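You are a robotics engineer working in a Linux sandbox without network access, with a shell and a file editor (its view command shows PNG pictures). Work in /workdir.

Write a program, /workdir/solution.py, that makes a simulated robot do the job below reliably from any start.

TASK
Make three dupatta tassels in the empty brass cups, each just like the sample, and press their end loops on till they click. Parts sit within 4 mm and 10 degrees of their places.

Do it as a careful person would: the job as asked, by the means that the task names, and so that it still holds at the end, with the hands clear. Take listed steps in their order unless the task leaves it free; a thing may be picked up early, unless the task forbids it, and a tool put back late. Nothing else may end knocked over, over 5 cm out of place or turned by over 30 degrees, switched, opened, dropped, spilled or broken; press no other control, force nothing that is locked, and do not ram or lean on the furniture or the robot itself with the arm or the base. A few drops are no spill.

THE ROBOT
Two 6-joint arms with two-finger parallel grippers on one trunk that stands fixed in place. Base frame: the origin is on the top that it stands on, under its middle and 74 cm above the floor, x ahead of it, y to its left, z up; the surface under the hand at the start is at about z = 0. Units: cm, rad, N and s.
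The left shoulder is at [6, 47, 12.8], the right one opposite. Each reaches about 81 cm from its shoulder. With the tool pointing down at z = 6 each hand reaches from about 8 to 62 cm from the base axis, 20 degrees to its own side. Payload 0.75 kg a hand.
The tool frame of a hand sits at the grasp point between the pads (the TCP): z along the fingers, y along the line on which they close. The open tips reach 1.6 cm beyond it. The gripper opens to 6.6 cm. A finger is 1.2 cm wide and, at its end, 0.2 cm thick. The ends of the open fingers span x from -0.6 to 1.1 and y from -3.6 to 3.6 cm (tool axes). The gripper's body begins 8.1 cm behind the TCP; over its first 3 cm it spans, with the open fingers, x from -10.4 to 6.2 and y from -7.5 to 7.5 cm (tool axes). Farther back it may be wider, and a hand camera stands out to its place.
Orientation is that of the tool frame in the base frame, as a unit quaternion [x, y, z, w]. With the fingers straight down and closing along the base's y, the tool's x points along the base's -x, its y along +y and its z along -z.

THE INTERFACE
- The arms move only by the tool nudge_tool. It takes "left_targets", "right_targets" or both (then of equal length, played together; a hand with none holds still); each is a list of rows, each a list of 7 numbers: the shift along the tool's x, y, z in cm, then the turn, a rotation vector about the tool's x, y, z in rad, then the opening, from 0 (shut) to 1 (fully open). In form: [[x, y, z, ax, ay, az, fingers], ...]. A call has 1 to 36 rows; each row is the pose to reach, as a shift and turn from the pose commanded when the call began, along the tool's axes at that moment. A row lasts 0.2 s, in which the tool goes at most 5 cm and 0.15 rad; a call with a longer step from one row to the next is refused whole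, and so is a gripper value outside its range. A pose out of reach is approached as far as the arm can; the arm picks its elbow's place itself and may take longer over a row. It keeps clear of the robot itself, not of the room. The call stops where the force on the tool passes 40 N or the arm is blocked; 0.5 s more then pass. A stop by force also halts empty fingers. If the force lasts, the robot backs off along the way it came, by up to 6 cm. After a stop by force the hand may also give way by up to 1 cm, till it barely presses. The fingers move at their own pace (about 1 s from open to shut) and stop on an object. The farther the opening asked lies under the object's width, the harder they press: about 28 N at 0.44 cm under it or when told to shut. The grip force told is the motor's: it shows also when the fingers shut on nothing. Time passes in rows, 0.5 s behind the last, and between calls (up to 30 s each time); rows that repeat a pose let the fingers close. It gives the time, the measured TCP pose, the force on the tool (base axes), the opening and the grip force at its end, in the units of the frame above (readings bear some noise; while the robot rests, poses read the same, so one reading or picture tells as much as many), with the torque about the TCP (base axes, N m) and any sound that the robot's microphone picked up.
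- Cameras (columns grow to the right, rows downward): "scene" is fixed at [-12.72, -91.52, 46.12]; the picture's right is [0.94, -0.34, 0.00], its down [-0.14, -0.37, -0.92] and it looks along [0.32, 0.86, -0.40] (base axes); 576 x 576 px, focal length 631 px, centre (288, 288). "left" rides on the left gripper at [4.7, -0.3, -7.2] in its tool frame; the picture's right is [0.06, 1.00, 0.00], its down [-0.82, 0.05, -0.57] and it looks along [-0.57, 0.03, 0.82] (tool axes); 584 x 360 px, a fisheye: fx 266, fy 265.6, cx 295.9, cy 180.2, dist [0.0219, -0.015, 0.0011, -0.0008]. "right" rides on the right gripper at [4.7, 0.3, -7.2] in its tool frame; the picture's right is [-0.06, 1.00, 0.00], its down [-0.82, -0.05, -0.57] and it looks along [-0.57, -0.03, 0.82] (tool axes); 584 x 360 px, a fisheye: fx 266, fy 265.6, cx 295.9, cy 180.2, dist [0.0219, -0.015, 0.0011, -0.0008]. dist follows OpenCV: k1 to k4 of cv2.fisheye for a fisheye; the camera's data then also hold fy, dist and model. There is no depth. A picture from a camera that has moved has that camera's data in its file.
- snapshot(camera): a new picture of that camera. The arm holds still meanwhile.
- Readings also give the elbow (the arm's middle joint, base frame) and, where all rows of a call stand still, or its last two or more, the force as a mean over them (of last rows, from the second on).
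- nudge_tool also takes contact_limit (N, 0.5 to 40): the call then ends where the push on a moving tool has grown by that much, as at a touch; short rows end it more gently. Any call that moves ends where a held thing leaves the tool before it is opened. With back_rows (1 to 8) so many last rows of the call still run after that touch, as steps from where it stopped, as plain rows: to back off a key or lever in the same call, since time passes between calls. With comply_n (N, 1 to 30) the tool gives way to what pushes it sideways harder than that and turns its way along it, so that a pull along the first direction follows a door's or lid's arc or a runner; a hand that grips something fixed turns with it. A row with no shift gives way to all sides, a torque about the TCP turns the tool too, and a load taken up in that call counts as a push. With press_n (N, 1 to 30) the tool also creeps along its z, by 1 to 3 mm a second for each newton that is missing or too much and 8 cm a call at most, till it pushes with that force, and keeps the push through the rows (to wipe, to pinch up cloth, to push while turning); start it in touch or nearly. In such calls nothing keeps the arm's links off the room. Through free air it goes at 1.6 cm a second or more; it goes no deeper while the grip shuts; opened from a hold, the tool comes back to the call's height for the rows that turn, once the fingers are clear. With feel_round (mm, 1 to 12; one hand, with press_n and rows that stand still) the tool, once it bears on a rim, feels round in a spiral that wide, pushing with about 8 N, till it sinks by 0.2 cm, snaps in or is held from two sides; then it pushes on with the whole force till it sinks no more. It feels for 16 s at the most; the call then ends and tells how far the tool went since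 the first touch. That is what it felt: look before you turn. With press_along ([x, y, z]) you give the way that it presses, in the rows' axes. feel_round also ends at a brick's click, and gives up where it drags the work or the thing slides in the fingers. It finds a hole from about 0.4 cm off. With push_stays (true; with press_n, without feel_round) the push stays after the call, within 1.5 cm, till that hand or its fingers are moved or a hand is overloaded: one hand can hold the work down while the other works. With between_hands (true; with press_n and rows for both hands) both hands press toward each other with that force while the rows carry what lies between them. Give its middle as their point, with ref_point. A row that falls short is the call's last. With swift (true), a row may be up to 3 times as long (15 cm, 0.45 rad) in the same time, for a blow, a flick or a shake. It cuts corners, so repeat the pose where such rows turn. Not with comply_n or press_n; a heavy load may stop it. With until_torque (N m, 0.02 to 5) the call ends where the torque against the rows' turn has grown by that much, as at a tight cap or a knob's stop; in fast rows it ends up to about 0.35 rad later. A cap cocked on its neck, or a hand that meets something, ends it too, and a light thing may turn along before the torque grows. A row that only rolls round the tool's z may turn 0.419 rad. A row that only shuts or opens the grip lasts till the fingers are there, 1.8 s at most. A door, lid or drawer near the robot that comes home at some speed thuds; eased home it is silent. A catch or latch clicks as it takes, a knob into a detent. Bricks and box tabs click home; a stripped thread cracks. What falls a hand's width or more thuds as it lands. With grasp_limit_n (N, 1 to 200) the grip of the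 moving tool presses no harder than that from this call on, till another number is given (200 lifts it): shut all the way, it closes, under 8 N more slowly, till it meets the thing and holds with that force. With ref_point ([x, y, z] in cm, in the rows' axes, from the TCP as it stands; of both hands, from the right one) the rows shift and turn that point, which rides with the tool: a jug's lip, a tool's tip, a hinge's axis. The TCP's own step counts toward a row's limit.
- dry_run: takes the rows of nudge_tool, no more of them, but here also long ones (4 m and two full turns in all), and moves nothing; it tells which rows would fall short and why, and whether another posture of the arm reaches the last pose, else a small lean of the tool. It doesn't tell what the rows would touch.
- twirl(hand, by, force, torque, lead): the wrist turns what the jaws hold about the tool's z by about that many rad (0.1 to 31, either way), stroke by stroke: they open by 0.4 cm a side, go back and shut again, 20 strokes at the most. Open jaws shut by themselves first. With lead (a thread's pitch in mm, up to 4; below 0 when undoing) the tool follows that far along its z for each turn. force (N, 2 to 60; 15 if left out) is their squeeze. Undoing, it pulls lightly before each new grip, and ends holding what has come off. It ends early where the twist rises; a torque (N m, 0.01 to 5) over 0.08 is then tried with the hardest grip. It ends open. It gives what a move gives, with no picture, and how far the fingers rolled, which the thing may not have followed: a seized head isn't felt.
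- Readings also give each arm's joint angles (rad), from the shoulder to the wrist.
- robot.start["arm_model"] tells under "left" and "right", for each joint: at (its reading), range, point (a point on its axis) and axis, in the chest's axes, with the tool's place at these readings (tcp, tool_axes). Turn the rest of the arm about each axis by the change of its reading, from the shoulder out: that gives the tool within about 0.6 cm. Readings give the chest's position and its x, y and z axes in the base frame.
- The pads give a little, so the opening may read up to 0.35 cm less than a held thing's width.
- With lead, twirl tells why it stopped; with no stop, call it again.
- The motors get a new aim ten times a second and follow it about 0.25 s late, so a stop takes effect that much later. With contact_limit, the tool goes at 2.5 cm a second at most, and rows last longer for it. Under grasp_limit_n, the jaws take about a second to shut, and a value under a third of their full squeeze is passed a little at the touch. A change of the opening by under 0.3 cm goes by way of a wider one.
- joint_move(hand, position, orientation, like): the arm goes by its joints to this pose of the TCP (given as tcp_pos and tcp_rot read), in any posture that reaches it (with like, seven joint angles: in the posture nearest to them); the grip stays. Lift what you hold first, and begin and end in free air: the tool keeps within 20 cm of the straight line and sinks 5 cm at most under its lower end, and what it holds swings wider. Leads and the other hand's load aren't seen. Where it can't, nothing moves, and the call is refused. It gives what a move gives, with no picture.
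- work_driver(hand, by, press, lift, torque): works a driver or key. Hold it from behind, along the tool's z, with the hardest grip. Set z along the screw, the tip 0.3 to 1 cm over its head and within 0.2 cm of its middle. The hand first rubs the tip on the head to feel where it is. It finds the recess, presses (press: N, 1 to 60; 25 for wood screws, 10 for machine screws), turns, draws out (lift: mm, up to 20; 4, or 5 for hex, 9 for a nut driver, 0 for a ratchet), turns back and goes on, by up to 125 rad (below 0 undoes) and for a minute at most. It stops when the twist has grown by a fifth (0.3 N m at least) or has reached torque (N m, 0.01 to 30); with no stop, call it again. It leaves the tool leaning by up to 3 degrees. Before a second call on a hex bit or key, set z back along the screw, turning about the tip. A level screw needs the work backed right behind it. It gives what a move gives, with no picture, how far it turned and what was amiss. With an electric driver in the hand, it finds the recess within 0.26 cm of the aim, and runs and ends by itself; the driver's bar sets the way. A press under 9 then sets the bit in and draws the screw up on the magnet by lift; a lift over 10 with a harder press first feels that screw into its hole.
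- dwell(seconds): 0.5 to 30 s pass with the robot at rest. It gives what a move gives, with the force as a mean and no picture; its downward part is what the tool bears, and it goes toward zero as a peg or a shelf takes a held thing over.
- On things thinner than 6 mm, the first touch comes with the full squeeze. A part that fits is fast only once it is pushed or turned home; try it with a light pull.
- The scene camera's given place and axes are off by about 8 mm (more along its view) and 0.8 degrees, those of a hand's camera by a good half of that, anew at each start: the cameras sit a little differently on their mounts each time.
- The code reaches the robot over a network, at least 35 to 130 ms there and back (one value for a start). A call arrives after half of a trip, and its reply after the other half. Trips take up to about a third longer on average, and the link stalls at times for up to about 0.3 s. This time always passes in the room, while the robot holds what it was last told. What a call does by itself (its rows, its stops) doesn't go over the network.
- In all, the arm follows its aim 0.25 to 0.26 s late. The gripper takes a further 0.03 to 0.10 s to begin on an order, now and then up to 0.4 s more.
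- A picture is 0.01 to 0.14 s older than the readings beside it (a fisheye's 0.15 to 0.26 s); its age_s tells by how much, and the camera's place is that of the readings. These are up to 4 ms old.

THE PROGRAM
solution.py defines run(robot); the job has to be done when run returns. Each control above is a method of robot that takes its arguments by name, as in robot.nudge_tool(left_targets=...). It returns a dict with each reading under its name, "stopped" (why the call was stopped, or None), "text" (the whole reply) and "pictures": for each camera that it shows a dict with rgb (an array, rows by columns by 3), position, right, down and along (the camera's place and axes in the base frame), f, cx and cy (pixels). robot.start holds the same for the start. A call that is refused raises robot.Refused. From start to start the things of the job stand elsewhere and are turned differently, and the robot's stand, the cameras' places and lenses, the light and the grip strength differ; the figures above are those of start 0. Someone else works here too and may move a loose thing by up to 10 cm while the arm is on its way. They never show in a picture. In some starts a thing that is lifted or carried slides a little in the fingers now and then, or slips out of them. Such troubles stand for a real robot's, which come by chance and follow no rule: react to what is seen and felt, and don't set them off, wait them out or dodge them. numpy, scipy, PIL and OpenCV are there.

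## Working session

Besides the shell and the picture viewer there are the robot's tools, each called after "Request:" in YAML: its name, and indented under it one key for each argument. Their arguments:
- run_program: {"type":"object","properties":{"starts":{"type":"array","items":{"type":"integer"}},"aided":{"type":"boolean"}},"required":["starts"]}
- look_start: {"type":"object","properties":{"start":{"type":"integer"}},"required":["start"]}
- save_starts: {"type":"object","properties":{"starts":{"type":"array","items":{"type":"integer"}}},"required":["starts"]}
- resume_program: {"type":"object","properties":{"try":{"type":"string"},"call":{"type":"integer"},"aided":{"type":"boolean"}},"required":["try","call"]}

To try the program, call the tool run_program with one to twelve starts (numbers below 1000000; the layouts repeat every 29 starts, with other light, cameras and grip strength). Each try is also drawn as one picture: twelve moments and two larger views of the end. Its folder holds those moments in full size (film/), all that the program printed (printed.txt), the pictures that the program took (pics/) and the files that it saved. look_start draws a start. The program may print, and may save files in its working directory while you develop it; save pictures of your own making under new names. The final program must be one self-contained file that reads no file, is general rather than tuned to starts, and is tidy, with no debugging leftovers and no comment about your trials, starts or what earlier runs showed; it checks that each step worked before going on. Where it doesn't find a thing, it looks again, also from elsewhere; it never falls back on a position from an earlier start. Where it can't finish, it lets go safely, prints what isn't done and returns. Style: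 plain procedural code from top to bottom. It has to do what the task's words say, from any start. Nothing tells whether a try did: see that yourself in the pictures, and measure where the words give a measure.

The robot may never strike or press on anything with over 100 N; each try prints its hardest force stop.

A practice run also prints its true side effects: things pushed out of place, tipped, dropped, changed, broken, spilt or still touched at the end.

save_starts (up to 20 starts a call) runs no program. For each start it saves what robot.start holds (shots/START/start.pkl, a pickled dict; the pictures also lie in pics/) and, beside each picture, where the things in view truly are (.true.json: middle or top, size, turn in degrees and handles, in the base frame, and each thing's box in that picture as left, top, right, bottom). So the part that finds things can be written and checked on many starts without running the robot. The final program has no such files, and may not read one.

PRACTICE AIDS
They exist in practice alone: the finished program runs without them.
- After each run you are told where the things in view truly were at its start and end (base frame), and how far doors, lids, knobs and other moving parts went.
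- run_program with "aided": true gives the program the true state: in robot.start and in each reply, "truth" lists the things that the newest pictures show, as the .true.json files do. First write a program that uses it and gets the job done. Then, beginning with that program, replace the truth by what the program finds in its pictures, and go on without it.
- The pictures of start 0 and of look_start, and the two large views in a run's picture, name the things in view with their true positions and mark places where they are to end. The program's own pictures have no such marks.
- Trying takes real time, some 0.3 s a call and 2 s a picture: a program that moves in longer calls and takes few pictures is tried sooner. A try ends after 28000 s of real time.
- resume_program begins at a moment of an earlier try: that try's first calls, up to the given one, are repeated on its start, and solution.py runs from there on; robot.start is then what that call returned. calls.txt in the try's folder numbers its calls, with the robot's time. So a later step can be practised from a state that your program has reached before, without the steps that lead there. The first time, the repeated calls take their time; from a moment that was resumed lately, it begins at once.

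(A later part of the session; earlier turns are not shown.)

```bash
cd /workdir; cat src/a_head.py src/b_arm.py
```

```text
"""Make three tassels like the sample: tassel, bell cap, large bead, pearl bead, end loop.

The hand cameras first survey the table. The same pictures calibrate both arms, so that all later
poses are true ones and not merely what the motors read. Every part is then picked, carried and
set on under the eye of the cameras. Lengths are in cm, angles in rad.
"""
import cv2
import numpy as np
from scipy import ndimage, sparse
from scipy.optimize import linear_sum_assignment
from scipy.sparse.linalg import splu
from scipy.spatial.transform import Rotation

HANDS = ("left", "right")
INWARD = {"left": -1, "right": 1}
JOINTS = [0, 1, 3, 4, 5, 6]
UP = np.array([0.0, 0.0, 1.0])
FULL_OPENING, FINGER_PLAY = 6.6, 0.65
TRAY_FLOOR, TRAY_RIM = 0.4, 1.15
TABLE = np.array([[-8, -60], [66, 56]])
CELLS = 4
BLOCK_TOP, CUP_FLOOR, CUP_RIM, CUP_SPACING = 1.6, 1.8, 4.0, 7.0
RACK_FLOOR, RACK_SPACING = 0.8, 5.8
PIN_TIP = 12.9
LAYERS = ("tassel", "cap", "bead", "pearl", "loop")
SEAT = {"tassel": CUP_FLOOR, "cap": 8.4, "bead": 10.0, "pearl": 12.3, "loop": 14.05}
TALL = {"tassel": PIN_TIP, "cap": 1.6, "bead": 2.3, "spare": 2.3, "pearl": 1.6, "loop": 2.6, "cup": 2.2}

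# Where a part is held and where the fingertips end, both above its foot, and its width there.
HOLD = {"tassel": (5.9, 4.9, 1.95), "cap": (0.4, 0.13, 2.5), "bead": (1.15, 0.3, 2.6), "pearl": (0.8, 0.2, 1.9),
        "loop": (0.65, 0.18, 1.25)}

# Spread of an arm's errors: base shift and lean, joint zeros, shift and turn of the hand.
ERROR_SPREAD = np.r_[0.8, 0.3, 0.3, np.radians([0.3, 0.3, 1.0, 0.5, 0.5, 2.7, 2.2, 2.7]),
                     0.1, 0.1, 0.1, np.radians([0.35, 0.35, 0.35])]
JOINT_NOISE = np.array([0.7, 0.7, 0.7, 1.0, 1.0, 1.2]) * 1e-3
STIFFNESS = np.array([43, 265, 227, 10, 37, 10]) * 100.0

# A joint trails its aim by its sag and its friction. Both grow with the lever of the weight that it
# carries, which is shared out among elbow, wrist and tool.
CARRIED = np.array([[0, 0, 0], [0.3, 0.35, 0.35], [0, 0.35, 0.35], [0, 0, 0.35], [0, 0, 0.35], [0, 0, 0]])
SAG = np.array([0, 0.58, 0.29, 1.2, 0.65, 0]) * 1e-3
STICK = np.array([2.3, 8, 3, 2, 3.5, 2.5]) * 1e-3
DRAG = np.array([0, 0.28, 0.19, 0, 0, 0]) * 1e-3

# Outline of a fingertip in the tool frame; y counts outward from the finger's pad.
FINGERTIP = np.array([[1.244, 1.107, -0.4], [0.924, 0.007, 1.61], [-0.103, -0.007, 1.56], [-1.007, 0.246, -0.9]])

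# Balls (x, y, z, radius) that cover a finger, and the rest of the hand with its cameras.
FINGER_BALLS = np.array([[0.6, 0.0, 1.35, 0.3], [0.1, 0.0, 1.3, 0.3], [0.3, 0.15, 0.5, 0.7], [0.2, 0.5, -0.7, 1.1],
                         [0.1, 1.1, -2.4, 1.5], [0.1, 2.0, -5.2, 2.1]])
HAND_BALLS = np.array([[0, y, -9.0, 2.2] for y in (-5, -2.5, 0, 2.5, 5)]
                      + [[4.7, 0, -7.4, 1.5], [-8.2, 0, -10.8, 2.7], [-4.5, 0, -11.8, 2.4]]
                      + [[0, 0, z, 3.5] for z in (-13, -17, -20)])
FOREARM_RADIUS = 3.2

# Upright cylinders (x, y, radius, top): the robot's trunk and bases; the sample with its stand and card.
TRUNK = [[0, 0, 5.8, 12], [-3, 0, 4.5, 60], [6, 47, 12.3, 8.8], [6, -47, 12.3, 8.8]]
SAMPLE = [[0.5, 0, 2.0, 17], [0, 0, 4.3, 1.7], [3.8, -2.8, 1.8, 23], [3.8, 0, 1.8, 23], [3.8, 2.8, 1.8, 23]]

# Poses about an arm's base: azimuth, radius, height, swivel, tilt.
HOME = (15, 26, 28, 0, 0)
LOOKOUTS = {
    "right": [(12, 21, 24, 0, -30), (-8, 23, 25, 0, -20), (5, 36, 27, 0, -10), (30, 46, 27, 0, 0), (35, 34, 27, 0, -10),
              (45, 21, 24, 0, -28), (88, 22, 25, 0, -25), (70, 38, 27, 0, -10), (58, 46, 27, 0, 0),
              (60, 50, 26, -35, 25), (50, 44, 22, 35, 25), (45, 30, 18, -35, 20), (45, 30, 18, 35, 20)],
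    "left": [HOME, (30, 40, 28, 0, -10), (25, 23, 28, 0, -20), (55, 22, 28, 0, -28), (88, 22, 28, 0, -25),
             (70, 36, 28, 0, -10), (55, 45, 28, 0, 0), (65, 52, 26, -35, 25), (62, 52, 26, 35, 25),
             (62, 54, 22, 0, 25)],
}

# How far the fingers lean from straight down, away from the arm's base, and how far the hand turns from pointing so.
TILTS, BEST_TILT = np.radians([2, 10, 18, 26, 34, 42]), 0.3
TABLE_TILTS = np.r_[TILTS, np.radians([-12, -24])]
STEEP_TILTS = np.radians([-40, -28, -15, 0, 15, 30, 43, 54])
SWIVELS = np.radians([0, 15, -15, 30, -30, 45, -45, 60, -60, 75, -75, 90, -90, 110, -110])


def ball(radius, height):
    """Profile of a bead with flat ends, as (radius, height) pairs."""
    angle = np.linspace(-1, 1, 13) * np.arcsin(height / 2 / radius)
    return np.c_[radius * np.cos(angle), height / 2 + radius * np.sin(angle)]


# Profiles of the things, all of which are round about an upright axis.
SHAPE = {
    "bead": ball(1.315, 2.3),
    "spare": ball(1.315, 2.3),
    "pearl": ball(0.96, 1.6),
    "cap": np.array([[1.31, 0], [1.28, 0.3], [1.19, 0.6], [1.05, 0.9], [0.85, 1.2], [0.69, 1.42], [0.52, 1.6]]),
    "loop": np.array([[0.62, 0], [0.62, 1.0], [0.42, 1.3]]),
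    "cup": np.array([[1.72, 0], [1.72, 2.2]]),
    "tassel": np.array([[1.25, 0], [1.26, 2.0], [1.16, 3.5], [1.0, 5.9], [0.9, 6.25], [0.62, 6.5]]),
}

# Heights at which the true outline is not that of the profile: the loop's ring, the tassel's neck.
UNSEEN = {"loop": (1.0, 99), "tassel": (4.0, 5.7)}
RING_HEIGHT, RING_RADIUS = 1.85, 0.6

# Weights on red, green and blue, each relative to the table's, that make a thing stand out.
GOLD = (0.0, 1.0, -1.0)
TINT = {"bead": (-1.0, 1.0, 0.0), "cap": GOLD, "loop": GOLD, "spare": GOLD, "tassel": (1.0, -1.0, 0.0)}

# Besides upright, the leans in degrees at which a part can come to rest. Beads rest any way round.
RESTS = {"tassel": (94,), "cap": (126, 180), "loop": (90, 104)}

# The least turn of a part in the fingers that the camera shows for certain, and the most that the hand makes up for.
SURE_TURN = {"tassel": 0.035, "cap": 0.22, "bead": 0.1, "pearl": 0.14, "loop": 0.3}
MOST_TURN = 0.45

# With the elbow straighter than this the arm strays from its path, unless the elbow moves slowly.
STRETCHED = 0.65

# How long to go on: the setbacks with one kind of part, and the steps in all.
MOST_SETBACKS, MOST_STEPS = 8, 100

ARM = {}
VIEWS = []
MARKS = []
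STACKS = []
SHUNNED = []
WORLD = {}


class Trouble(Exception):
    """A step did not work."""


# ---------------------------------------------------------------- geometry

def unit(v):
    return v / np.linalg.norm(v, axis=-1, keepdims=True)


def length(v):
    return np.linalg.norm(v, axis=-1)


def turn(vector):
    return cv2.Rodrigues(np.asarray(vector, float))[0]


def turn_of(matrix):
    return Rotation.from_matrix(matrix).as_rotvec()


def swing(a, b, most=np.pi):
    """The least turn that brings one direction onto another, or as near as `most` allows."""
    normal = np.cross(a, b) + [1e-9, 0, 0]
    return turn(unit(normal) * min(np.arctan2(length(normal), a @ b), most))


def directions(middle, spread, step):
    """Directions all over a cone, about `step` apart."""
    drop = np.arange(0, 1 - np.cos(spread) + 1e-9, step ** 2 / 2 / np.pi)
    radius, angle = np.sqrt(drop * (2 - drop)), 2.39996 * np.arange(len(drop))
    return np.c_[radius * np.cos(angle), radius * np.sin(angle), 1 - drop] @ swing(UP, middle).T


def axes_of(*columns):
    return Rotation.from_matrix(np.array(columns, float).T).as_matrix()


def wrap(angle):
    return (angle + np.pi) % (2 * np.pi) - np.pi


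def level(heading):
    return np.array([np.cos(heading), np.sin(heading), 0.0])


def attitude(heading, tilt):
    """Tool axes with the fingers leaning from straight down toward the heading."""
    return turn(UP * heading) @ turn([0, np.pi - tilt, 0])


# ---------------------------------------------------------------- arms

def load_arm(hand, start):
    """Note an arm's model, its camera and its first reading."""
    model, picture = start["arm_model"][hand], start["pictures"][hand]
    chest = UP * start["chest position"][2]
    position = np.array(start[hand + "_tcp_pos"], float)
    axes = Rotation.from_quat(start[hand + "_tcp_rot"]).as_matrix()
    ARM[hand] = {
        "axis": unit(np.array(model["axis"], float)[JOINTS]), "point": np.array(model["point"])[JOINTS] + chest,
        "at": np.array(model["at"])[JOINTS], "range": np.array(model["range"])[JOINTS],
        "tcp": np.array(model["tcp"]) + chest, "axes": axes_of(*model["tool_axes"]),
        "errors": np.zeros(len(ERROR_SPREAD)), "order": (position, axes), "grip": 1.0,
        "way": np.ones(6), "wander": np.zeros(6), "load": None, "heard": "",
        "lens": {key: picture[key] for key in ("f", "fy", "cx", "cy", "dist")},
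        "mount": (axes.T @ (picture["position"] - position),
                  axes.T @ axes_of(picture["right"], picture["down"], picture["along"])),
    }
    points = np.vstack([ARM[hand]["point"][[1, 2, 4]], ARM[hand]["tcp"]])
    ARM[hand]["links"] = length(np.diff(points, axis=0))
    take_reading(hand, start)
    ARM[hand]["aim"] = ARM[hand]["q"]


def chain(hand, q, true=True):
    """Tool position and axes, and each joint's axis and place: as they truly are, or as read."""
    arm = ARM[hand]
    errors = arm["errors"] * true
    axes = turn([errors[3], errors[4], 0])
    shift = arm["point"][0] - axes @ arm["point"][0] + errors[:3]
    joint_axes, joint_points = [], []
    for axis, point, angle in zip(arm["axis"], arm["point"], q - arm["at"] + errors[5:11]):
        joint_axes.append(axes @ axis)
        joint_points.append(axes @ point + shift)
        axes = axes @ turn(axis * angle)
        shift = joint_points[-1] - axes @ point
    tool = axes @ arm["axes"]
    position = axes @ arm["tcp"] + shift + tool @ errors[11:14]
    return position, tool @ turn(errors[14:]), np.array(joint_axes), np.array(joint_points)


def take_reading(hand, reply):
    """Note the joint angles, made finer by the tool's position, which has more digits."""
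    arm = ARM[hand]
    q = np.array(reply[hand + "_joint angles"], float)[JOINTS]
    position, _, axes, points = chain(hand, q, true=False)
    rates = np.cross(axes, position - points).T
    miss = np.array(reply[hand + "_tcp_pos"]) - position
    arm["q"] = q + rates.T @ np.linalg.solve(rates @ rates.T + 400 * np.eye(3), miss)
    arm["width"] = reply[hand + "_grip_width"]
    arm["heard"] += str(reply.get("heard", ""))


def pose(hand):
    return chain(hand, ARM[hand]["q"])[:2]


def tool_point(hand, point):
    position, axes = pose(hand)
    return position + axes @ point


def bearing(hand, position):
    """Direction and distance of a place from the arm's base."""
    offset = position[:2] - ARM[hand]["point"][0, :2]
    return np.arctan2(offset[1], offset[0]), length(offset)


def solve(hand, position, axes, q=None):
    """Joint angles that truly reach a pose, or None."""
    arm = ARM[hand]
    wrist = position - arm["links"][2] * axes[:, 2]
    if length(wrist - arm["point"][1]) > arm["links"][:2].sum() + 1:
        return None
    if q is None:
        direction = bearing(hand, wrist)[0]
        roll = wrap(direction - np.arctan2(-axes[0, 1], axes[1, 1]))
        q = np.array([direction * INWARD[hand], 0.0, 1.8, 0.0, 0.9, roll * INWARD[hand]])
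    for _ in range(25):
        here, tool, joint_axes, points = chain(hand, q)
        miss = np.r_[position - here, 20 * cv2.Rodrigues(axes @ tool.T)[0].ravel()]
        if abs(miss).max() < 2e-3:
            inside = (q > arm["range"][:, 0] + 0.06).all() and (q < arm["range"][:, 1] - 0.06).all()
            return q if inside and q[2] > 0.33 and q[4] > 0.15 else None
        rates = np.vstack([np.cross(joint_axes, here - points).T, 20 * joint_axes.T])
        step = np.linalg.solve(rates.T @ rates + 0.02 * np.eye(6), rates.T @ miss)
        q = q + step * min(1, 0.4 / abs(step).max())
    return None


def lag(hand, q, way):
    """How far each joint's aim has to lead it, for it to move that way."""
    position, _, axes, points = chain(hand, q)
    levers = np.cross(axes[:, None], np.array([points[2], points[4], position]) - points[:, None]) @ -UP
    lever = (levers * CARRIED).sum(1)
    return way * (STICK + DRAG * abs(lever)) - SAG * lever


def drive(hand, goals, settle=2):
    """Run through joint goals, one a row. What a short move shows of the lag is used for the next."""
    arm = ARM[hand]
    before = last = arm["q"]
    aim, aims = arm["aim"], []
    for goal in goals:
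        moving = abs(goal - last) > 5e-4
        arm["way"] = np.where(moving, np.sign(goal - last), arm["way"])
        wander = arm["wander"] * np.exp(-abs(goal - before).max() / 0.3)
        aim = np.where(moving, goal + lag(hand, goal, arm["way"]) + wander, aim)
        last = np.where(moving, goal, last)
        aims.append(aim)
    send(hand, aims + [aim] * settle)
    wander = np.clip(arm["aim"] - arm["q"] - lag(hand, arm["q"], arm["way"]), -0.018, 0.018)
    arm["wander"] = np.where(last != before, wander, arm["wander"])


def send(hand, aims):
    """Command joint aims as rows of tool poses."""
    arm = ARM[hand]
    poses, waiting = [(arm["aim"], *arm["order"])], aims[::-1]
    while waiting:
        position, axes = chain(hand, waiting[-1], true=False)[:2]
        elbows = [waiting[-1][2], poses[-1][0][2]]
        hasty = min(elbows) < STRETCHED - 0.03 and np.ptp(elbows) > 0.025
        if hasty or length(position - poses[-1][1]) > 4.9 or length(turn_of(axes @ poses[-1][2].T)) > 0.147:
            waiting.append((waiting[-1] + poses[-1][0]) / 2)
        else:
            poses.append((waiting.pop(), position, axes))
    for first in range(1, len(poses), 36):
        batch = poses[first:first + 36]
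        origin, axes = arm["order"]
        rows = [np.r_[axes.T @ (p - origin), turn_of(axes.T @ r), arm["grip"]].tolist() for _, p, r in batch]
        try:
            reply = WORLD["robot"].nudge_tool(**{hand + "_targets": rows})
        except WORLD["robot"].Refused as refusal:
            raise Trouble(f"a move of the {hand} hand was refused: {refusal}") from refusal
        take_reading(hand, reply)
        arm["aim"], arm["order"] = batch[-1][0], batch[-1][1:]
        if reply["stopped"]:
            arm["aim"], arm["order"] = arm["q"], chain(hand, arm["q"], true=False)[:2]
            raise Trouble(f"the {hand} hand was stopped: {reply['stopped']}")


def eased(count):
    t = np.linspace(0, 1, count + 1)[1:]
    return 0.4 * t + 0.6 * t * t * (3 - 2 * t)


def slide(hand, position, axes, pace=1.2, settle=2):
    """Move the tool along a straight line, `pace` cm a row."""
    here, tool = pose(hand)
    twist, goals = turn_of(axes @ tool.T), [ARM[hand]["q"]]
    for t in eased(int(max(length(position - here) / pace, length(twist) / 0.08)) + 1):
        goals.append(solve(hand, here + t * (position - here), turn(t * twist) @ tool, goals[-1]))
        if goals[-1] is None:
            raise Trouble(f"the {hand} hand cannot reach {np.round(position, 1)}")
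    drive(hand, goals[1:], settle)


def joint_path(hand, stops, pace):
    """Joint goals from stop to stop, about `pace` cm a row."""
    poses = [chain(hand, q)[:2] for q in stops]
    spans = [max(length(b[0] - a[0]), 30 * length(turn_of(b[1] @ a[1].T)), 25 * abs(qb - qa).max(), 1e-3)
             for a, b, qa, qb in zip(poses, poses[1:], stops, stops[1:])]
    along = np.r_[0, np.cumsum(spans)]
    spots = eased(int(1.25 * along[-1] / pace) + 1) * along[-1]
    return np.stack([np.interp(spots, along, column) for column in np.transpose(stops)], -1)


def creep(hand, point, place, axes):
    """One short step that brings a point of the tool toward a place.

    Shoulder and elbow have much play, so they are not turned back: the wrist makes up for them."""
    arm = ARM[hand]
    position, tool, joint_axes, points = chain(hand, arm["q"])
    here = position + tool @ point
    miss = np.r_[place - here, 3 * turn_of(axes @ tool.T)]
    rates = np.vstack([np.cross(joint_axes, here - points).T, 3 * joint_axes.T])
    ease = np.array([1.0, 1.0, 1.5, 4.0, 4.0, 4.0])
    for _ in range(2):
        eased_rates = rates * ease
        step = ease * np.linalg.solve(eased_rates.T @ eased_rates + 10 * np.eye(6), eased_rates.T @ miss)
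        ease[1:3] *= np.where((step * arm["way"] < 0) & (abs(step) < 0.004), 0.02, 1)[1:3]
    drive(hand, [arm["q"] + step], settle=1)


def sink(hand, point, place, axes, step=0.3, within=0.08):
    """Lower a point of the tool to a place in short steps. Gives False if something holds it up."""
    owed = 0.0
    for _ in range(40):
        here = tool_point(hand, point)
        drop = min(here[2] - place[2], step)
        if drop < within:
            return True
        creep(hand, point, np.r_[place[:2], here[2] - drop], axes)
        owed = max(0.8 * owed + drop - (here - tool_point(hand, point))[2], 0)
        note("   sink", tool_point(hand, point) - place, round(owed, 2))
        if owed > 0.45:
            break
    return False


def centre(hand, point, place, axes, within=0.06):
    """Take out what is left of a point's sideways error."""
    for _ in range(4):
        here = tool_point(hand, point)
        if length((here - place)[:2]) < within:
            return
        creep(hand, point, np.r_[place[:2], here[2] - 0.03], axes)
        note("   centre", tool_point(hand, point) - place)


def grip(hand, width):
    """Set the opening in cm; 0 shuts the fingers with their full force."""
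    ARM[hand]["grip"] = float(np.clip(width / FULL_OPENING, 0, 1))
    send(hand, [ARM[hand]["aim"]])


def renew_order(hand):
    """Order the arm outright to where it is, so that the pose from which rows count is known."""
    arm = ARM[hand]
    arm["aim"], arm["wander"] = arm["q"] + lag(hand, arm["q"], np.zeros(6)), np.zeros(6)
    position, axes = arm["order"] = chain(hand, arm["aim"], true=False)[:2]
    try:
        take_reading(hand, WORLD["robot"].joint_move(
            hand=hand, position=position.tolist(), orientation=Rotation.from_matrix(axes).as_quat().tolist(),
            like=np.insert(arm["q"], 2, 0).tolist()))
    except WORLD["robot"].Refused as refusal:
        print(f"The {hand} hand goes on from its readings: {refusal}")


def post(hand, azimuth, radius, height, swivel=0, tilt=0):
    """A pose given about the arm's base, with angles in degrees counted toward the other arm."""
    position = ARM[hand]["point"][0] * [1, 1, 0] + radius * level(INWARD[hand] * np.radians(azimuth)) + UP * height
    return position, attitude(INWARD[hand] * np.radians(azimuth + swivel), np.radians(tilt))
```

```bash
cd /workdir; cat src/c_vision.py
```

```text
# ---------------------------------------------------------------- pictures

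def bend(lens, angle):
    k = lens["dist"]
    square = angle * angle
    return 1 + square * (k[0] + square * (k[1] + square * (k[2] + square * k[3])))


def project(lens, points):
    """Pixels of points given in the camera's frame."""
    radius = np.hypot(points[..., 0], points[..., 1]) + 1e-9
    angle = np.arctan2(radius, points[..., 2])
    scale = angle * bend(lens, angle) / radius
    return np.stack([lens["cx"] + lens["f"] * scale * points[..., 0],
                     lens["cy"] + lens["fy"] * scale * points[..., 1]], -1)


def rays(lens, pixels):
    """Directions of pixels in the camera's frame."""
    x, y = (pixels[..., 0] - lens["cx"]) / lens["f"], (pixels[..., 1] - lens["cy"]) / lens["fy"]
    radius = angle = np.hypot(x, y) + 1e-9
    for _ in range(5):
        angle = radius / bend(lens, angle)
    return np.stack([np.sin(angle) * x / radius, np.sin(angle) * y / radius, np.cos(angle)], -1)


def sample(image, pixels):
    grid = pixels.reshape(-1, pixels.shape[-2], 2).astype(np.float32)
    values = cv2.remap(image, grid, None, cv2.INTER_LINEAR, borderMode=cv2.BORDER_REPLICATE)
    return values.reshape(pixels.shape[:-1] + image.shape[2:])


def place_view(view):
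    """Work out where the camera stood, by the calibration as it is now."""
    offset, mount = ARM[view["hand"]]["mount"]
    position, tool, view["joint axes"], view["joint points"] = chain(view["hand"], view["q"] + view["noise"])
    view["tcp"], view["tool"], view["eye"], view["axes"] = position, tool, position + tool @ offset, tool @ mount


def snap(hand):
    """Take a picture with a hand's camera."""
    arm = ARM[hand]
    picture = WORLD["robot"].snapshot(camera=hand)["pictures"][hand]
    view = {"hand": hand, "lens": arm["lens"], "rgb": np.asarray(picture["rgb"]), "q": arm["q"],
            "noise": np.zeros(6), "width": arm["width"], "sights": []}
    place_view(view)
    return view


def local(view, points):
    return (points - view["eye"]) @ view["axes"]


def pixels_of(view, points):
    return project(view["lens"], local(view, points))


def on_plane(view, pixels, height):
    """Where the rays of pixels meet a level plane."""
    direction = rays(view["lens"], pixels) @ view["axes"].T
    reach = (height - view["eye"][2]) / np.minimum(direction[..., 2], -1e-3)
    return view["eye"] + direction * reach[..., None]


def table_colour(views):
    """The table's colour: the commonest bright, warm tint in the upper part of the pictures."""
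    rgb = np.vstack([view["rgb"][4:120:3, 90:-90:3].reshape(-1, 3) for view in views]) + 1.0
    tint = np.log(rgb[:, [0, 2]] / rgb[:, [1]])
    keep = (rgb[:, 1] > 70) & (rgb.max(1) < 250) & (tint[:, 0] - tint[:, 1] > 0.1)
    middle = np.median(tint[keep], 0)
    for _ in range(3):
        middle = np.median(tint[keep & (length(tint - middle) < 0.07)], 0)
    return np.exp([middle[0], 0, middle[1]]).astype(np.float32)


def colours(view):
    """The picture with the table's colour as (1, 1, 1)."""
    if WORLD.get("shown") is not view:
        image = view["rgb"].astype(np.float32) / ARM[view["hand"]]["table colour"]
        coarse = image[::4, ::4].reshape(-1, 3) + 1
        table = coarse[(np.ptp(np.log(coarse), axis=1) < 0.07) & (coarse[:, 1] > 75), 1]
        WORLD["shown"], WORLD["colours"] = view, image / np.float32(np.median(table) if len(table) > 300 else 170)
    return WORLD["colours"]


def in_sight(view, pixels, margin=3):
    height, width = view["rgb"].shape[:2]
    x, y = pixels[..., 0], pixels[..., 1]
    inside = (x > margin) & (x < width - 1 - margin) & (y > margin) & (y < height - 1 - margin)
    return inside & (np.hypot(x - view["lens"]["cx"], y - view["lens"]["cy"]) < 280)


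def behind_fingers(view, pixels, grow=2):
    """Which pixels the hand's own fingers cover."""
    if WORLD.get("masked") is not view:
        offset, mount = ARM[view["hand"]]["mount"]
        mask = np.zeros(view["rgb"].shape[:2], np.uint8)
        for side in (-1, 1):
            corners = FINGERTIP + [0, view["width"] / 2, 0]
            corners[0] += 2.2 * (corners[0] - corners[1])
            corners[3] += 2.0 * (corners[3] - corners[2])
            edge = np.vstack([np.linspace(corners[k], corners[k + 1], 8) for k in range(3)]) * [1, side, 1]
            outline = project(view["lens"], (edge - offset) @ mount)
            far = 300 + 400 * side
            outline = np.vstack([[far, outline[0, 1]], outline, [outline[-1, 0], 500], [far, 500]])
            cv2.fillPoly(mask, [np.round(outline).astype(np.int32)], 1)
        WORLD["masked"], WORLD["finger gap"] = view, cv2.distanceTransform(1 - mask, cv2.DIST_L2, 3)
    return sample(WORLD["finger gap"], pixels) <= grow


def steepness(image, pixels, normals, reach):
    """Offsets along each normal, and how steeply the image falls there; in colour, how fast it changes."""
    steps = np.arange(-reach - 2, reach + 2.01, 0.25)
    profiles = sample(image, pixels[:, None] + steps[:, None] * normals[:, None])
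    fall = -4 * ndimage.gaussian_filter1d(profiles, 3.2, axis=1, order=1)
    return steps, length(fall) if fall.ndim == 3 else fall


def find_edges(image, pixels, normals, reach):
    """Along each normal, the offset of the steepest edge, and its fall a pixel."""
    steps, fall = steepness(image, pixels, normals, reach)
    best = fall[:, 8:-8].argmax(1) + 8
    a, b, c = (fall[np.arange(len(best)), best + k] for k in (-1, 0, 1))
    peak = (b >= a) & (b >= c)
    return steps[best] + 0.25 * np.clip(0.5 * (a - c) / np.minimum(a - 2 * b + c, -1e-9), -1, 1), b * peak


def best_shift(image, pixels, normals, reach):
    """The shift of a whole outline, in pixels, that lays it best onto edges."""
    steps, fall = steepness(image, pixels, normals, reach)
    fall = ndimage.maximum_filter1d(np.sqrt(np.maximum(fall, 0)), 5, axis=1)
    shifts = np.mgrid[-int(reach):int(reach) + 1, -int(reach):int(reach) + 1].reshape(2, -1).T
    shifts = shifts[length(shifts) <= reach]
    columns = np.round(4 * (shifts @ normals.T - steps[0])).astype(int)
    return shifts[fall[np.arange(len(pixels)), columns].sum(1).argmax()]


def edge_step(rates, offsets, weights, scale, stiffness):
    """Robust least squares step that brings an outline onto its edges, and the misses left."""
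    step = np.zeros(rates.shape[1])
    for spread in (3 * scale, 2 * scale, scale, scale):
        w = weights / (1 + ((offsets - rates @ step) / spread) ** 2) ** 2
        step = np.linalg.solve(rates.T @ (rates * w[:, None]) + stiffness, rates.T @ (w * offsets))
    return step, offsets - rates @ step


def pixel_rates(lens, points, normals):
    """How fast outline points move along their normals when they shift in the camera's frame."""
    moved = project(lens, points[:, None] + 1e-3 * np.eye(3)) - project(lens, points)[:, None]
    return np.einsum("nkj,nj->nk", moved, normals) * 1e3


def calibrate_mount(hand, views):
    """Find where the camera truly sits from the outline of the open fingertips."""
    arm = ARM[hand]
    lens, (offset, mount) = arm["lens"], arm["mount"]
    bright = -np.sort([view["rgb"][..., 0] for view in views], 0)[-3].astype(np.float32)
    points, along = [], []
    for side in (-1, 1):
        corners = (FINGERTIP + [0, np.mean([view["width"] for view in views]) / 2, 0]) * [1, side, 1]
        for k, count in enumerate((10, 8, 12)):
            points.append(corners[k] + (corners[k + 1] - corners[k]) * np.linspace(0.15, 0.85, count)[:, None])
            along.append(np.tile((corners[k + 1] - corners[k]) * side, (count, 1)))
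    points, along = (np.vstack(points) - offset) @ mount, np.vstack(along) @ mount
    tangent = unit(project(lens, points + 0.01 * along) - project(lens, points))
    normals = np.c_[-tangent[:, 1], tangent[:, 0]]
    shifts = np.mgrid[-1.2:1.21:0.08, -1.6:1.61:0.08, -2.1:2.11:0.3].reshape(3, -1).T
    pixels, smooth = project(lens, points + shifts[:, None]), cv2.GaussianBlur(bright, (0, 0), 1.5)
    shift = shifts[(sample(smooth, pixels - 3 * normals) - sample(smooth, pixels + 3 * normals)).sum(1).argmax()]
    roll, middle = 0.0, unit(points.mean(0))
    for reach in (4, 3, 2, 2):
        moved = points @ turn(middle * roll).T + shift
        offsets, falls = find_edges(bright, project(lens, moved), normals, reach)
        rates = pixel_rates(lens, moved, normals)
        rates = np.c_[rates, (rates * np.cross(middle, moved)).sum(1)]
        step, misses = edge_step(rates, offsets, 1.0 * (falls > 6), 0.6, np.diag([1, 1, 1, 100]))
        shift, roll = shift + step[:3], roll + step[3]
    if np.mean((abs(misses) < 1) & (falls > 6)) < 0.7:
        raise Trouble(f"the {hand} camera does not show its fingertips")
    mount = mount @ turn(-middle * roll)
    arm["mount"] = (offset - mount @ shift, mount)


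def silhouette(lens, profile, foot, axis, count=40):
    """Points on the outline of a round, convex thing, their pixels and outward normals."""
    across = unit(np.cross(axis, foot + 1e-3))
    angle = np.arange(48)[:, None] * np.pi / 24
    ring = 1.0012 * (np.cos(angle) * across + np.sin(angle) * np.cross(axis, across))
    points = (foot + profile[:, 1, None, None] * axis + profile[:, 0, None, None] * ring).reshape(-1, 3)
    hull = cv2.convexHull(project(lens, points).astype(np.float32), returnPoints=False).ravel()
    points = points[np.r_[hull, hull[0]]]
    along = np.r_[0, np.cumsum(length(np.diff(project(lens, points), axis=0)))]
    spots = (np.arange(count) + np.array([[0.5], [0.25], [0.75]])) * along[-1] / count
    points = np.stack([np.interp(spots, along, points[:, k]) for k in range(3)], -1)
    pixels, before, after = project(lens, points)
    normals = unit((after - before)[:, ::-1] * [1, -1])
    return points[0], pixels, normals * np.sign((normals * (pixels - pixels.mean(0))).sum())


def tinted(view, kind):
    """The picture in the form that brings out a thing's outline. A pearl may be lighter or darker than the ground."""
    if kind == "pearl":
        return np.sqrt(colours(view) + 0.03) @ np.float32([[2.4, 0, 0], [-2.4, -2.1, 0.6], [0, 2.1, 0]])
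    return colours(view) @ np.float32(TINT[kind])


def middle_of(kind):
    return SHAPE[kind][-1, 1] / 2


def resting(kind, axis):
    """How high a part's middle is above the ground when it rests with that axis."""
    radius, height = SHAPE[kind].T
    return (radius * length(axis[:2]) + (middle_of(kind) - height) * axis[2]).max()


def fit_outline(view, kind, foot, axis=UP, reach=4.0, hidden=-1.0, lean=1e-4):
    """Fit a thing's outline near where it is expected. Gives a sight: its middle in the camera's frame.

    The thing is covered up to the height `hidden`, and its axis may be off by about the angle `lean`."""
    lens, image, profile, lift = view["lens"], tinted(view, kind), SHAPE[kind], middle_of(kind)
    middle, axis = local(view, foot + lift * axis), axis @ view["axes"]
    skipped = UNSEEN.get(kind, (99, 99))
    for span in (None, 3.5, 2.5, 2.0, 1.5):
        count = 80 if length(middle) < 13 else 40
        points, pixels, normals = silhouette(lens, profile, middle - lift * axis, axis, count)
        height = (points - middle) @ axis + lift
        shown = in_sight(view, pixels) & (height > hidden) & ((height < skipped[0]) | (height > skipped[1]))
        shown &= ~behind_fingers(view, pixels, 1)
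        if shown.sum() < 12:
            return None
        if span is None:
            shift = best_shift(image, pixels[shown], normals[shown], reach)
            middle = rays(lens, project(lens, middle) + shift) * length(middle)
            continue
        offsets, falls = find_edges(image, pixels, normals, span)
        weights = shown * np.clip(falls / max(np.median(falls[shown]), 0.01), 0, 1) ** 2
        rates, ray = pixel_rates(lens, points, normals), unit(middle)
        size = profile[:, 0].max() * lens["f"] / length(middle)
        stiffness = np.diag([1e-2] * 3 + [lean ** -2] * 3)
        stiffness[:3, :3] += np.outer(ray, ray) * (40 / length(middle)) ** 2
        step, misses = edge_step(np.c_[rates, np.cross(points - middle, rates)], offsets, weights,
                                 0.5 + 0.015 * size, stiffness)
        middle, axis = middle + step[:3], turn(step[3:]) @ axis
    good = shown & (abs(misses) < 0.7 + 0.6 * (kind == "pearl") + 0.02 * size) & (falls > 0.012)
    grasp = rates[good].T @ rates[good] * 2 / len(good) / (0.25 + 0.004 * size) ** 2
    spread = np.linalg.inv(grasp + 1e-3 * np.eye(3)) + np.outer(ray, ray) * (0.4 * length(middle) / size) ** 2
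    inside = sample(colours(view), pixels[shown] - 0.3 * size * normals[shown])
    return {"kind": kind, "middle": middle, "lift": lift, "axis": axis, "size": size, "pixels": pixels,
            "normals": normals, "weight": np.linalg.cholesky(np.linalg.inv(spread)).T,
            "match": good.sum() / shown.sum(), "shown": shown.mean(), "tints": np.median(tints(inside), 1)}


def ground_at(view, sight, height):
    """Foot of a sighted thing, if it stands at that height."""
    return on_plane(view, project(view["lens"], sight["middle"]), height + sight["lift"]) - UP * sight["lift"]


def size_error(view, sight, height):
    """By how much a sighted thing looks too large to stand at that height, as a logarithm."""
    middle = ground_at(view, sight, height) + UP * sight["lift"]
    return np.log(length(middle - view["eye"]) / length(sight["middle"]))


def tints(rgb):
    """Redness, blueness and brightness as logarithms; all are 0 on the table."""
    log = np.log(np.maximum(rgb, 0) + 0.03)
    return log[..., 0] - log[..., 1], log[..., 2] - log[..., 1], log[..., 1]


def grounds(rgb):
    """Which colours are the table's and which the tray's."""
    red, blue, bright = tints(rgb)
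    return (abs(red) < 0.08) & (abs(blue) < 0.14), (red < -0.06) & (red > -0.35) & (blue > 0.14) & (bright < -0.15)


def blobs(view, mask, height):
    """Patches of a mask as (place on a level plane, width in cm)."""
    count, _, stats, centres = cv2.connectedComponentsWithStats(mask.astype(np.uint8))
    found = []
    for k in range(1, count):
        if stats[k, 4] >= 14 and in_sight(view, centres[k]):
            place = on_plane(view, centres[k], height)
            distance = length(place - view["eye"])
            if distance < 62 and view["eye"][2] - height > 0.3 * distance:
                found.append((place, 2 * np.sqrt(stats[k, 4] / np.pi) * distance / view["lens"]["f"]))
    return found


def spot_parts(view):
    """Sights of all small parts that stand on the table or the tray."""
    image = colours(view)
    red, blue, bright = tints(cv2.GaussianBlur(image, (0, 0), 0.8))
    gold = (blue < -0.25) & (red < 0.3)
    masks = [(("bead",), (red < -0.42) & (blue < 0.4) & (bright > -1.4)), (("cap", "loop"), gold)]
    white = (blue > 0.06) & (abs(red + 0.06) < 0.13)
    masks += [(("pearl",), white & (bright + blue > least)) for least in (-0.05, 0.2)]
    sights = []
    for kinds, mask in masks:
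        mask = cv2.morphologyEx(mask.astype(np.uint8), cv2.MORPH_CLOSE, np.ones((3, 3), np.uint8))
        for place, width in blobs(view, mask, 1.0):
            for kind in kinds:
                if 0.55 < width / (2 * SHAPE[kind][:, 0].max()) < (1.7 if kind == "loop" else 1.3):
                    foot = on_plane(view, pixels_of(view, place), 0.2 + middle_of(kind) + 0.25 * (kind == "loop"))
                    foot[2] = 0.2
                    reach = 2.5 + 60 / length(place - view["eye"])
                    sight = check_part(view, fit_outline(view, kind, foot, reach=reach))
                    if sight and all(length(unit(sight["middle"]) - unit(other["middle"])) * length(sight["middle"]) > 1
                                     for other in sights):
                        sights.append(sight)
    return sights


def check_part(view, sight):
    """Keep a sight only if outline, size and surroundings are those of a part standing free."""
    if not sight or sight["shown"] < 0.6 or sight["match"] < 0.6:
        return None
    foot = ground_at(view, sight, 0.2)
    if abs(size_error(view, sight, 0.2)) > 0.1 + 1.0 / sight["size"]:
        return None
    image, pixels = colours(view), sight["pixels"]
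    around = pixels + sight["normals"] * (3 + 0.25 * sight["size"])
    table, tray = grounds(sample(image, around)[in_sight(view, around, 0) & ~behind_fingers(view, around)])
    if len(table) < 12 or np.mean(table | tray) < 0.5:
        return None
    sight["floor"] = TRAY_FLOOR * (tray.sum() > table.sum())
    sight["bright"] = np.percentile(tints(sample(image, 0.6 * pixels + 0.4 * pixels.mean(0)))[2], 40)
    if sight["kind"] == "cap" and sight["bright"] > -0.2:
        spare = fit_outline(view, "spare", foot - UP * 0.3)
        if spare and spare["match"] >= sight["match"]:
            return {**sight, **spare}
    return sight


def fit_rim(view, foot):
    """Sight of an empty cup near a place, by its bright rim round the dark hollow; or None."""
    shifts = np.mgrid[-0.8:0.81:0.04, -0.8:0.81:0.04, :1].reshape(3, -1).T
    ring = np.array([level(angle) for angle in np.arange(36) * np.pi / 18])
    top = np.r_[foot[:2], CUP_RIM - 0.05]
    rim = top + np.array([1.25, 1.55, 1.85])[:, None, None] * ring
    pixels = pixels_of(view, rim)
    covered = ndimage.maximum_filter1d(tints(sample(colours(view), pixels))[0].max(0), 3, mode="wrap") > 0.45
    shown = (in_sight(view, pixels, 6) & ~behind_fingers(view, pixels, 6)).all(0) & ~covered
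    if shown.sum() < 12:
        return None
    gold = np.sqrt(np.clip(colours(view) @ np.float32([0, 1.5, -1]), 0, 1))
    inner, middle, outer = sample(gold, pixels_of(view, rim[:, None, shown] + shifts[:, None]))
    score = (middle - 0.6 * inner - 0.4 * outer).mean(1)
    if score.max() < 0.09:
        return None
    best = np.maximum(score - score.max() + 0.02, 0)
    middle = local(view, top + best @ shifts / best.sum())
    weight = (np.eye(3) - 0.99 * np.outer(unit(middle), unit(middle))) * view["lens"]["f"] / (0.6 * length(middle))
    return {"kind": "cup", "middle": middle, "lift": top[2] - CUP_FLOOR, "weight": weight, "match": score.max()}


def find_hole(view, sight, axes):
    """Of some axes, the one along which a bead's dark hole lies in its bright end, and how plainly.

    Ground that shows through a large bead counts as dark."""
    middle, top = sight["middle"], sight["lift"]
    axes = axes[(unit(middle + top * axes) * axes).sum(1) < -0.3]
    if not len(axes):
        return sight["axis"], 0.0
    light = colours(view)[..., 1]
    if sight["kind"] == "bead":
        light = np.clip(3 * tinted(view, "bead"), 0, light)
    image = np.log(cv2.GaussianBlur(light, (0, 0), 0.6) + 0.05)
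    across, angle = unit(np.cross(axes, middle + 1e-3)), np.arange(12)[:, None] * np.pi / 6
    ring = np.cos(angle) * across[:, None] + np.sin(angle) * np.cross(axes, across)[:, None]
    core, bore, end = (sample(image, project(view["lens"], middle + height * axes[:, None] + radius * ring))
                       for radius, height in ((0.06, top - 0.15), (0.15, top - 0.15), (0.45, top)))
    score = np.sort(end, 1)[:, :6].mean(1) - (core + bore).mean(1) / 2
    weights = np.maximum(score - score.max() + 0.15 * abs(score.max()) + 0.01, 0) * (axes @ axes[score.argmax()] > 0.97)
    return unit(weights @ axes), score.max()


def find_ring(view, sight):
    """The heading of the plane in which a loop's ring lies, and how plain the ring is."""
    middle, axis, scale = sight["middle"], sight["axis"], view["lens"]["f"] / length(sight["middle"])
    gold = cv2.GaussianBlur(np.clip(-2.5 * tints(colours(view))[1], 0, 1), (0, 0), 0.06 * scale) - 0.5
    cv2.fillConvexPoly(gold, np.round(sight["pixels"]).astype(np.int32), 0)
    side, spin = unit(np.cross(axis, middle + 1e-3)), np.arange(45)[:, None] * np.pi / 45
    across, angle = np.cos(spin) * side + np.sin(spin) * np.cross(axis, side), np.arange(25)[:, None] * np.pi / 12
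    ring = project(view["lens"], middle + (RING_HEIGHT - sight["lift"] + RING_RADIUS * np.cos(angle)) * axis
                   + RING_RADIUS * np.sin(angle) * across[:, None])
    score = (sample(gold, ring[:, 1:]) * (length(np.diff(ring, axis=1)) / scale + 0.05)).sum(1)
    x, y, _ = view["axes"] @ across[score.argmax()]
    return np.arctan2(y, x), score.max()


def fit_pose(view, kind, foot, axis):
    """Like fit_outline, for a held thing that may have turned about the line between the fingers.

    Far apart poses can have the same outline, so a turn counts against a pose. A long outline counts for more than
    a short one, since a tassel's head alone is like a tassel seen end on. A pearl's hole isn't dark if the ground
    shows through it."""
    lift, hold, pivot = middle_of(kind), HOLD[kind][0], view["tool"][:, 1]
    if kind in ("tassel", "cap"):
        options = [(0, None)]
        for angle in (0, 0.3, -0.3, 0.6, -0.6, 0.9, -0.9):
            new = turn(pivot * angle) @ axis
            sight = fit_outline(view, kind, foot + hold * (axis - new), new, reach=14, lean=0.2)
            if sight and angle == 0 and sight["match"] > (0.62 if kind == "tassel" else 0.8):
                return sight
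            if sight:
                extent = np.ptp(sight["pixels"], axis=0).max() if kind == "tassel" else 1
                turned = length(view["axes"] @ sight["axis"] - axis)
                options.append(((sight["match"] - 0.3 * turned) * np.sqrt(extent), sight))
        return max(options, key=lambda option: option[0])[1]
    sight = fit_outline(view, kind, foot, axis, reach=16)
    if sight and kind == "loop":
        middle = view["eye"] + view["axes"] @ sight["middle"]
        axes = [turn(pivot * angle) @ axis for angle in np.linspace(-0.7, 0.7, 21)]
        sights = filter(None, (fit_outline(view, kind, middle - lift * new, new) for new in axes))
        return max(sights, key=lambda sight: sight["match"] + find_ring(view, sight)[1], default=None)
    seen_through = sight and kind == "pearl" and abs(unit(sight["middle"]) @ sight["axis"]) > 0.975
    for spread in (0.6, 0.15) if sight and not seen_through else ():
        new, score = find_hole(view, sight, directions(sight["axis"], spread, 0.03))
        foot = view["eye"] + view["axes"] @ (sight["middle"] - lift * new)
        turned = score > 0.15 and fit_outline(view, kind, foot, view["axes"] @ new)
        if turned and turned["match"] > sight["match"] - 0.15:
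            sight = turned
    return sight


def likeness(view):
    """How golden and how red each pixel is, from 0 to 1. On the bluish tray less gold is enough."""
    red, blue, _ = tints(cv2.GaussianBlur(colours(view), (0, 0), 0.7))
    ground = cv2.medianBlur(np.uint8(1000 * np.clip(blue, 0, 0.2)), 51) / np.float32(1000)
    return np.clip((ground - blue - 0.1) / 0.25, 0, 1) * (red < 0.45), np.clip((red - 0.2) / 0.3, 0, 1)


def fit_colour(view, images, kind, middle, axis, reach):
    """How well a tassel or brass part in some pose covers its colour within `reach` cm, and at which pixel."""
    gold, body = images[0], images[kind == "tassel"]
    foot, scale = middle - middle_of(kind) * axis, view["lens"]["f"] / length(middle - view["eye"])
    points, edge, normals = silhouette(view["lens"], SHAPE[kind], local(view, foot), axis @ view["axes"])
    height, skipped = (points - local(view, foot)) @ (axis @ view["axes"]), UNSEEN.get(kind, (99, 99))
    keep = (height < skipped[0] + 0.1) | (height > skipped[1])
    edge, margin = edge[keep], normals[keep] * (0.8 + 0.06 * scale)
    shifts = np.mgrid[-12:13, -12:13].reshape(2, -1).T[:, None] * scale * reach / 12
    score = (sample(body, edge - margin + shifts) - sample(body, edge + margin + shifts)).mean(1)
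    if kind == "tassel":
        neck_and_pin = pixels_of(view, foot + np.r_[4.6, 4.9, 5.2, 7:12][:, None] * axis)
        score = 0.75 * score + 0.25 * sample(gold, neck_and_pin + shifts).mean(1)
    if kind == "loop":
        angle = np.linspace(-2, 2, 11)[:, None]
        rings = [foot + (RING_HEIGHT + RING_RADIUS * np.cos(angle)) * axis
                 + RING_RADIUS * np.sin(angle) * (swing(UP, axis) @ level(k * np.pi / 6)) for k in range(6)]
        covers = [sample(gold, pixels_of(view, ring) + shifts).mean(1) for ring in rings]
        score = 0.65 * score + 0.35 * np.max(covers, 0)
    return score.max(), pixels_of(view, middle) + shifts[score.argmax(), 0]


def fit_rest(views, kind, place, floor, reach):
    """Of the ways a tassel or brass part can rest near a place, the one that suits the views: score, middle, axis."""
    images, options = [likeness(view) for view in views], []
    axes = [UP] + [turn(level(heading) * np.radians(lean)) @ UP for lean in RESTS[kind]
                   for heading in np.radians(np.arange(0, 360 if lean < 180 else 1, 7.5))]
    for axis in axes:
        middle = np.r_[place[:2], floor + resting(kind, axis)]
        fits = [fit_colour(view, image, kind, middle, axis, reach) for view, image in zip(views, images)]
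        places = [on_plane(view, pixel, middle[2]) for view, (_, pixel) in zip(views, fits)]
        options.append((np.mean([score for score, _ in fits]), np.median(places, 0), axis))
    return max(options, key=lambda option: option[0])


def find_tip(view, guess, top):
    """Where a standing tassel's pin ends, near a guess; or None. The pin is bare from the height `top` up."""
    end_height = guess[2] + 0.1
    across = unit(np.cross(guess - view["eye"], UP))
    sides, heights = np.arange(-1.2, 1.21, 0.025), np.arange(max(top, guess[2] - 3), end_height + 1.2, 0.05)
    pixels = pixels_of(view, guess * [1, 1, 0] + sides[:, None] * across + heights[:, None, None] * UP)
    strip = ndimage.uniform_filter1d(sample(tinted(view, "cap"), pixels), 7, axis=1)
    ridge = strip - np.maximum(np.roll(strip, 12, 1), np.roll(strip, -12, 1))
    ridge[~in_sight(view, pixels)] = 0
    rows, best = np.arange(len(heights)), (0, None)
    for lean in np.arange(-0.1, 0.101, 0.01):
        columns = np.arange(22, len(sides) - 22) + np.round(lean * (heights - end_height) / 0.025).astype(int)[:, None]
        scores = np.cumsum(np.clip(ridge[rows[:, None], columns], 0, 0.25) - 0.05, 0)
        end, k = np.unravel_index(scores.argmax(), scores.shape)
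        if scores[end, k] > best[0]:
            best = (scores[end, k], end, columns[:, k])
    if best[0] < 0.5 or best[1] < 6:
        return None
    _, end, columns = best
    near = rows[max(end - 24, 0):end - 2]
    window = np.maximum(ridge[near[:, None], columns[near, None] + np.arange(-8, 9)], 0).sum(0) + 1e-6
    side = sides[columns[end]] + 0.025 * (window ** 2 @ np.arange(-8, 9)) / (window ** 2).sum()
    fall = -ndimage.gaussian_filter1d(strip[rows, columns], 2.0, order=1)
    end += fall[end - 6:end + 7].argmax() - 6
    tip = guess * [1, 1, 0] + side * across + heights[end] * UP
    return np.r_[on_plane(view, pixels_of(view, tip), end_height)[:2], guess[2]]
```

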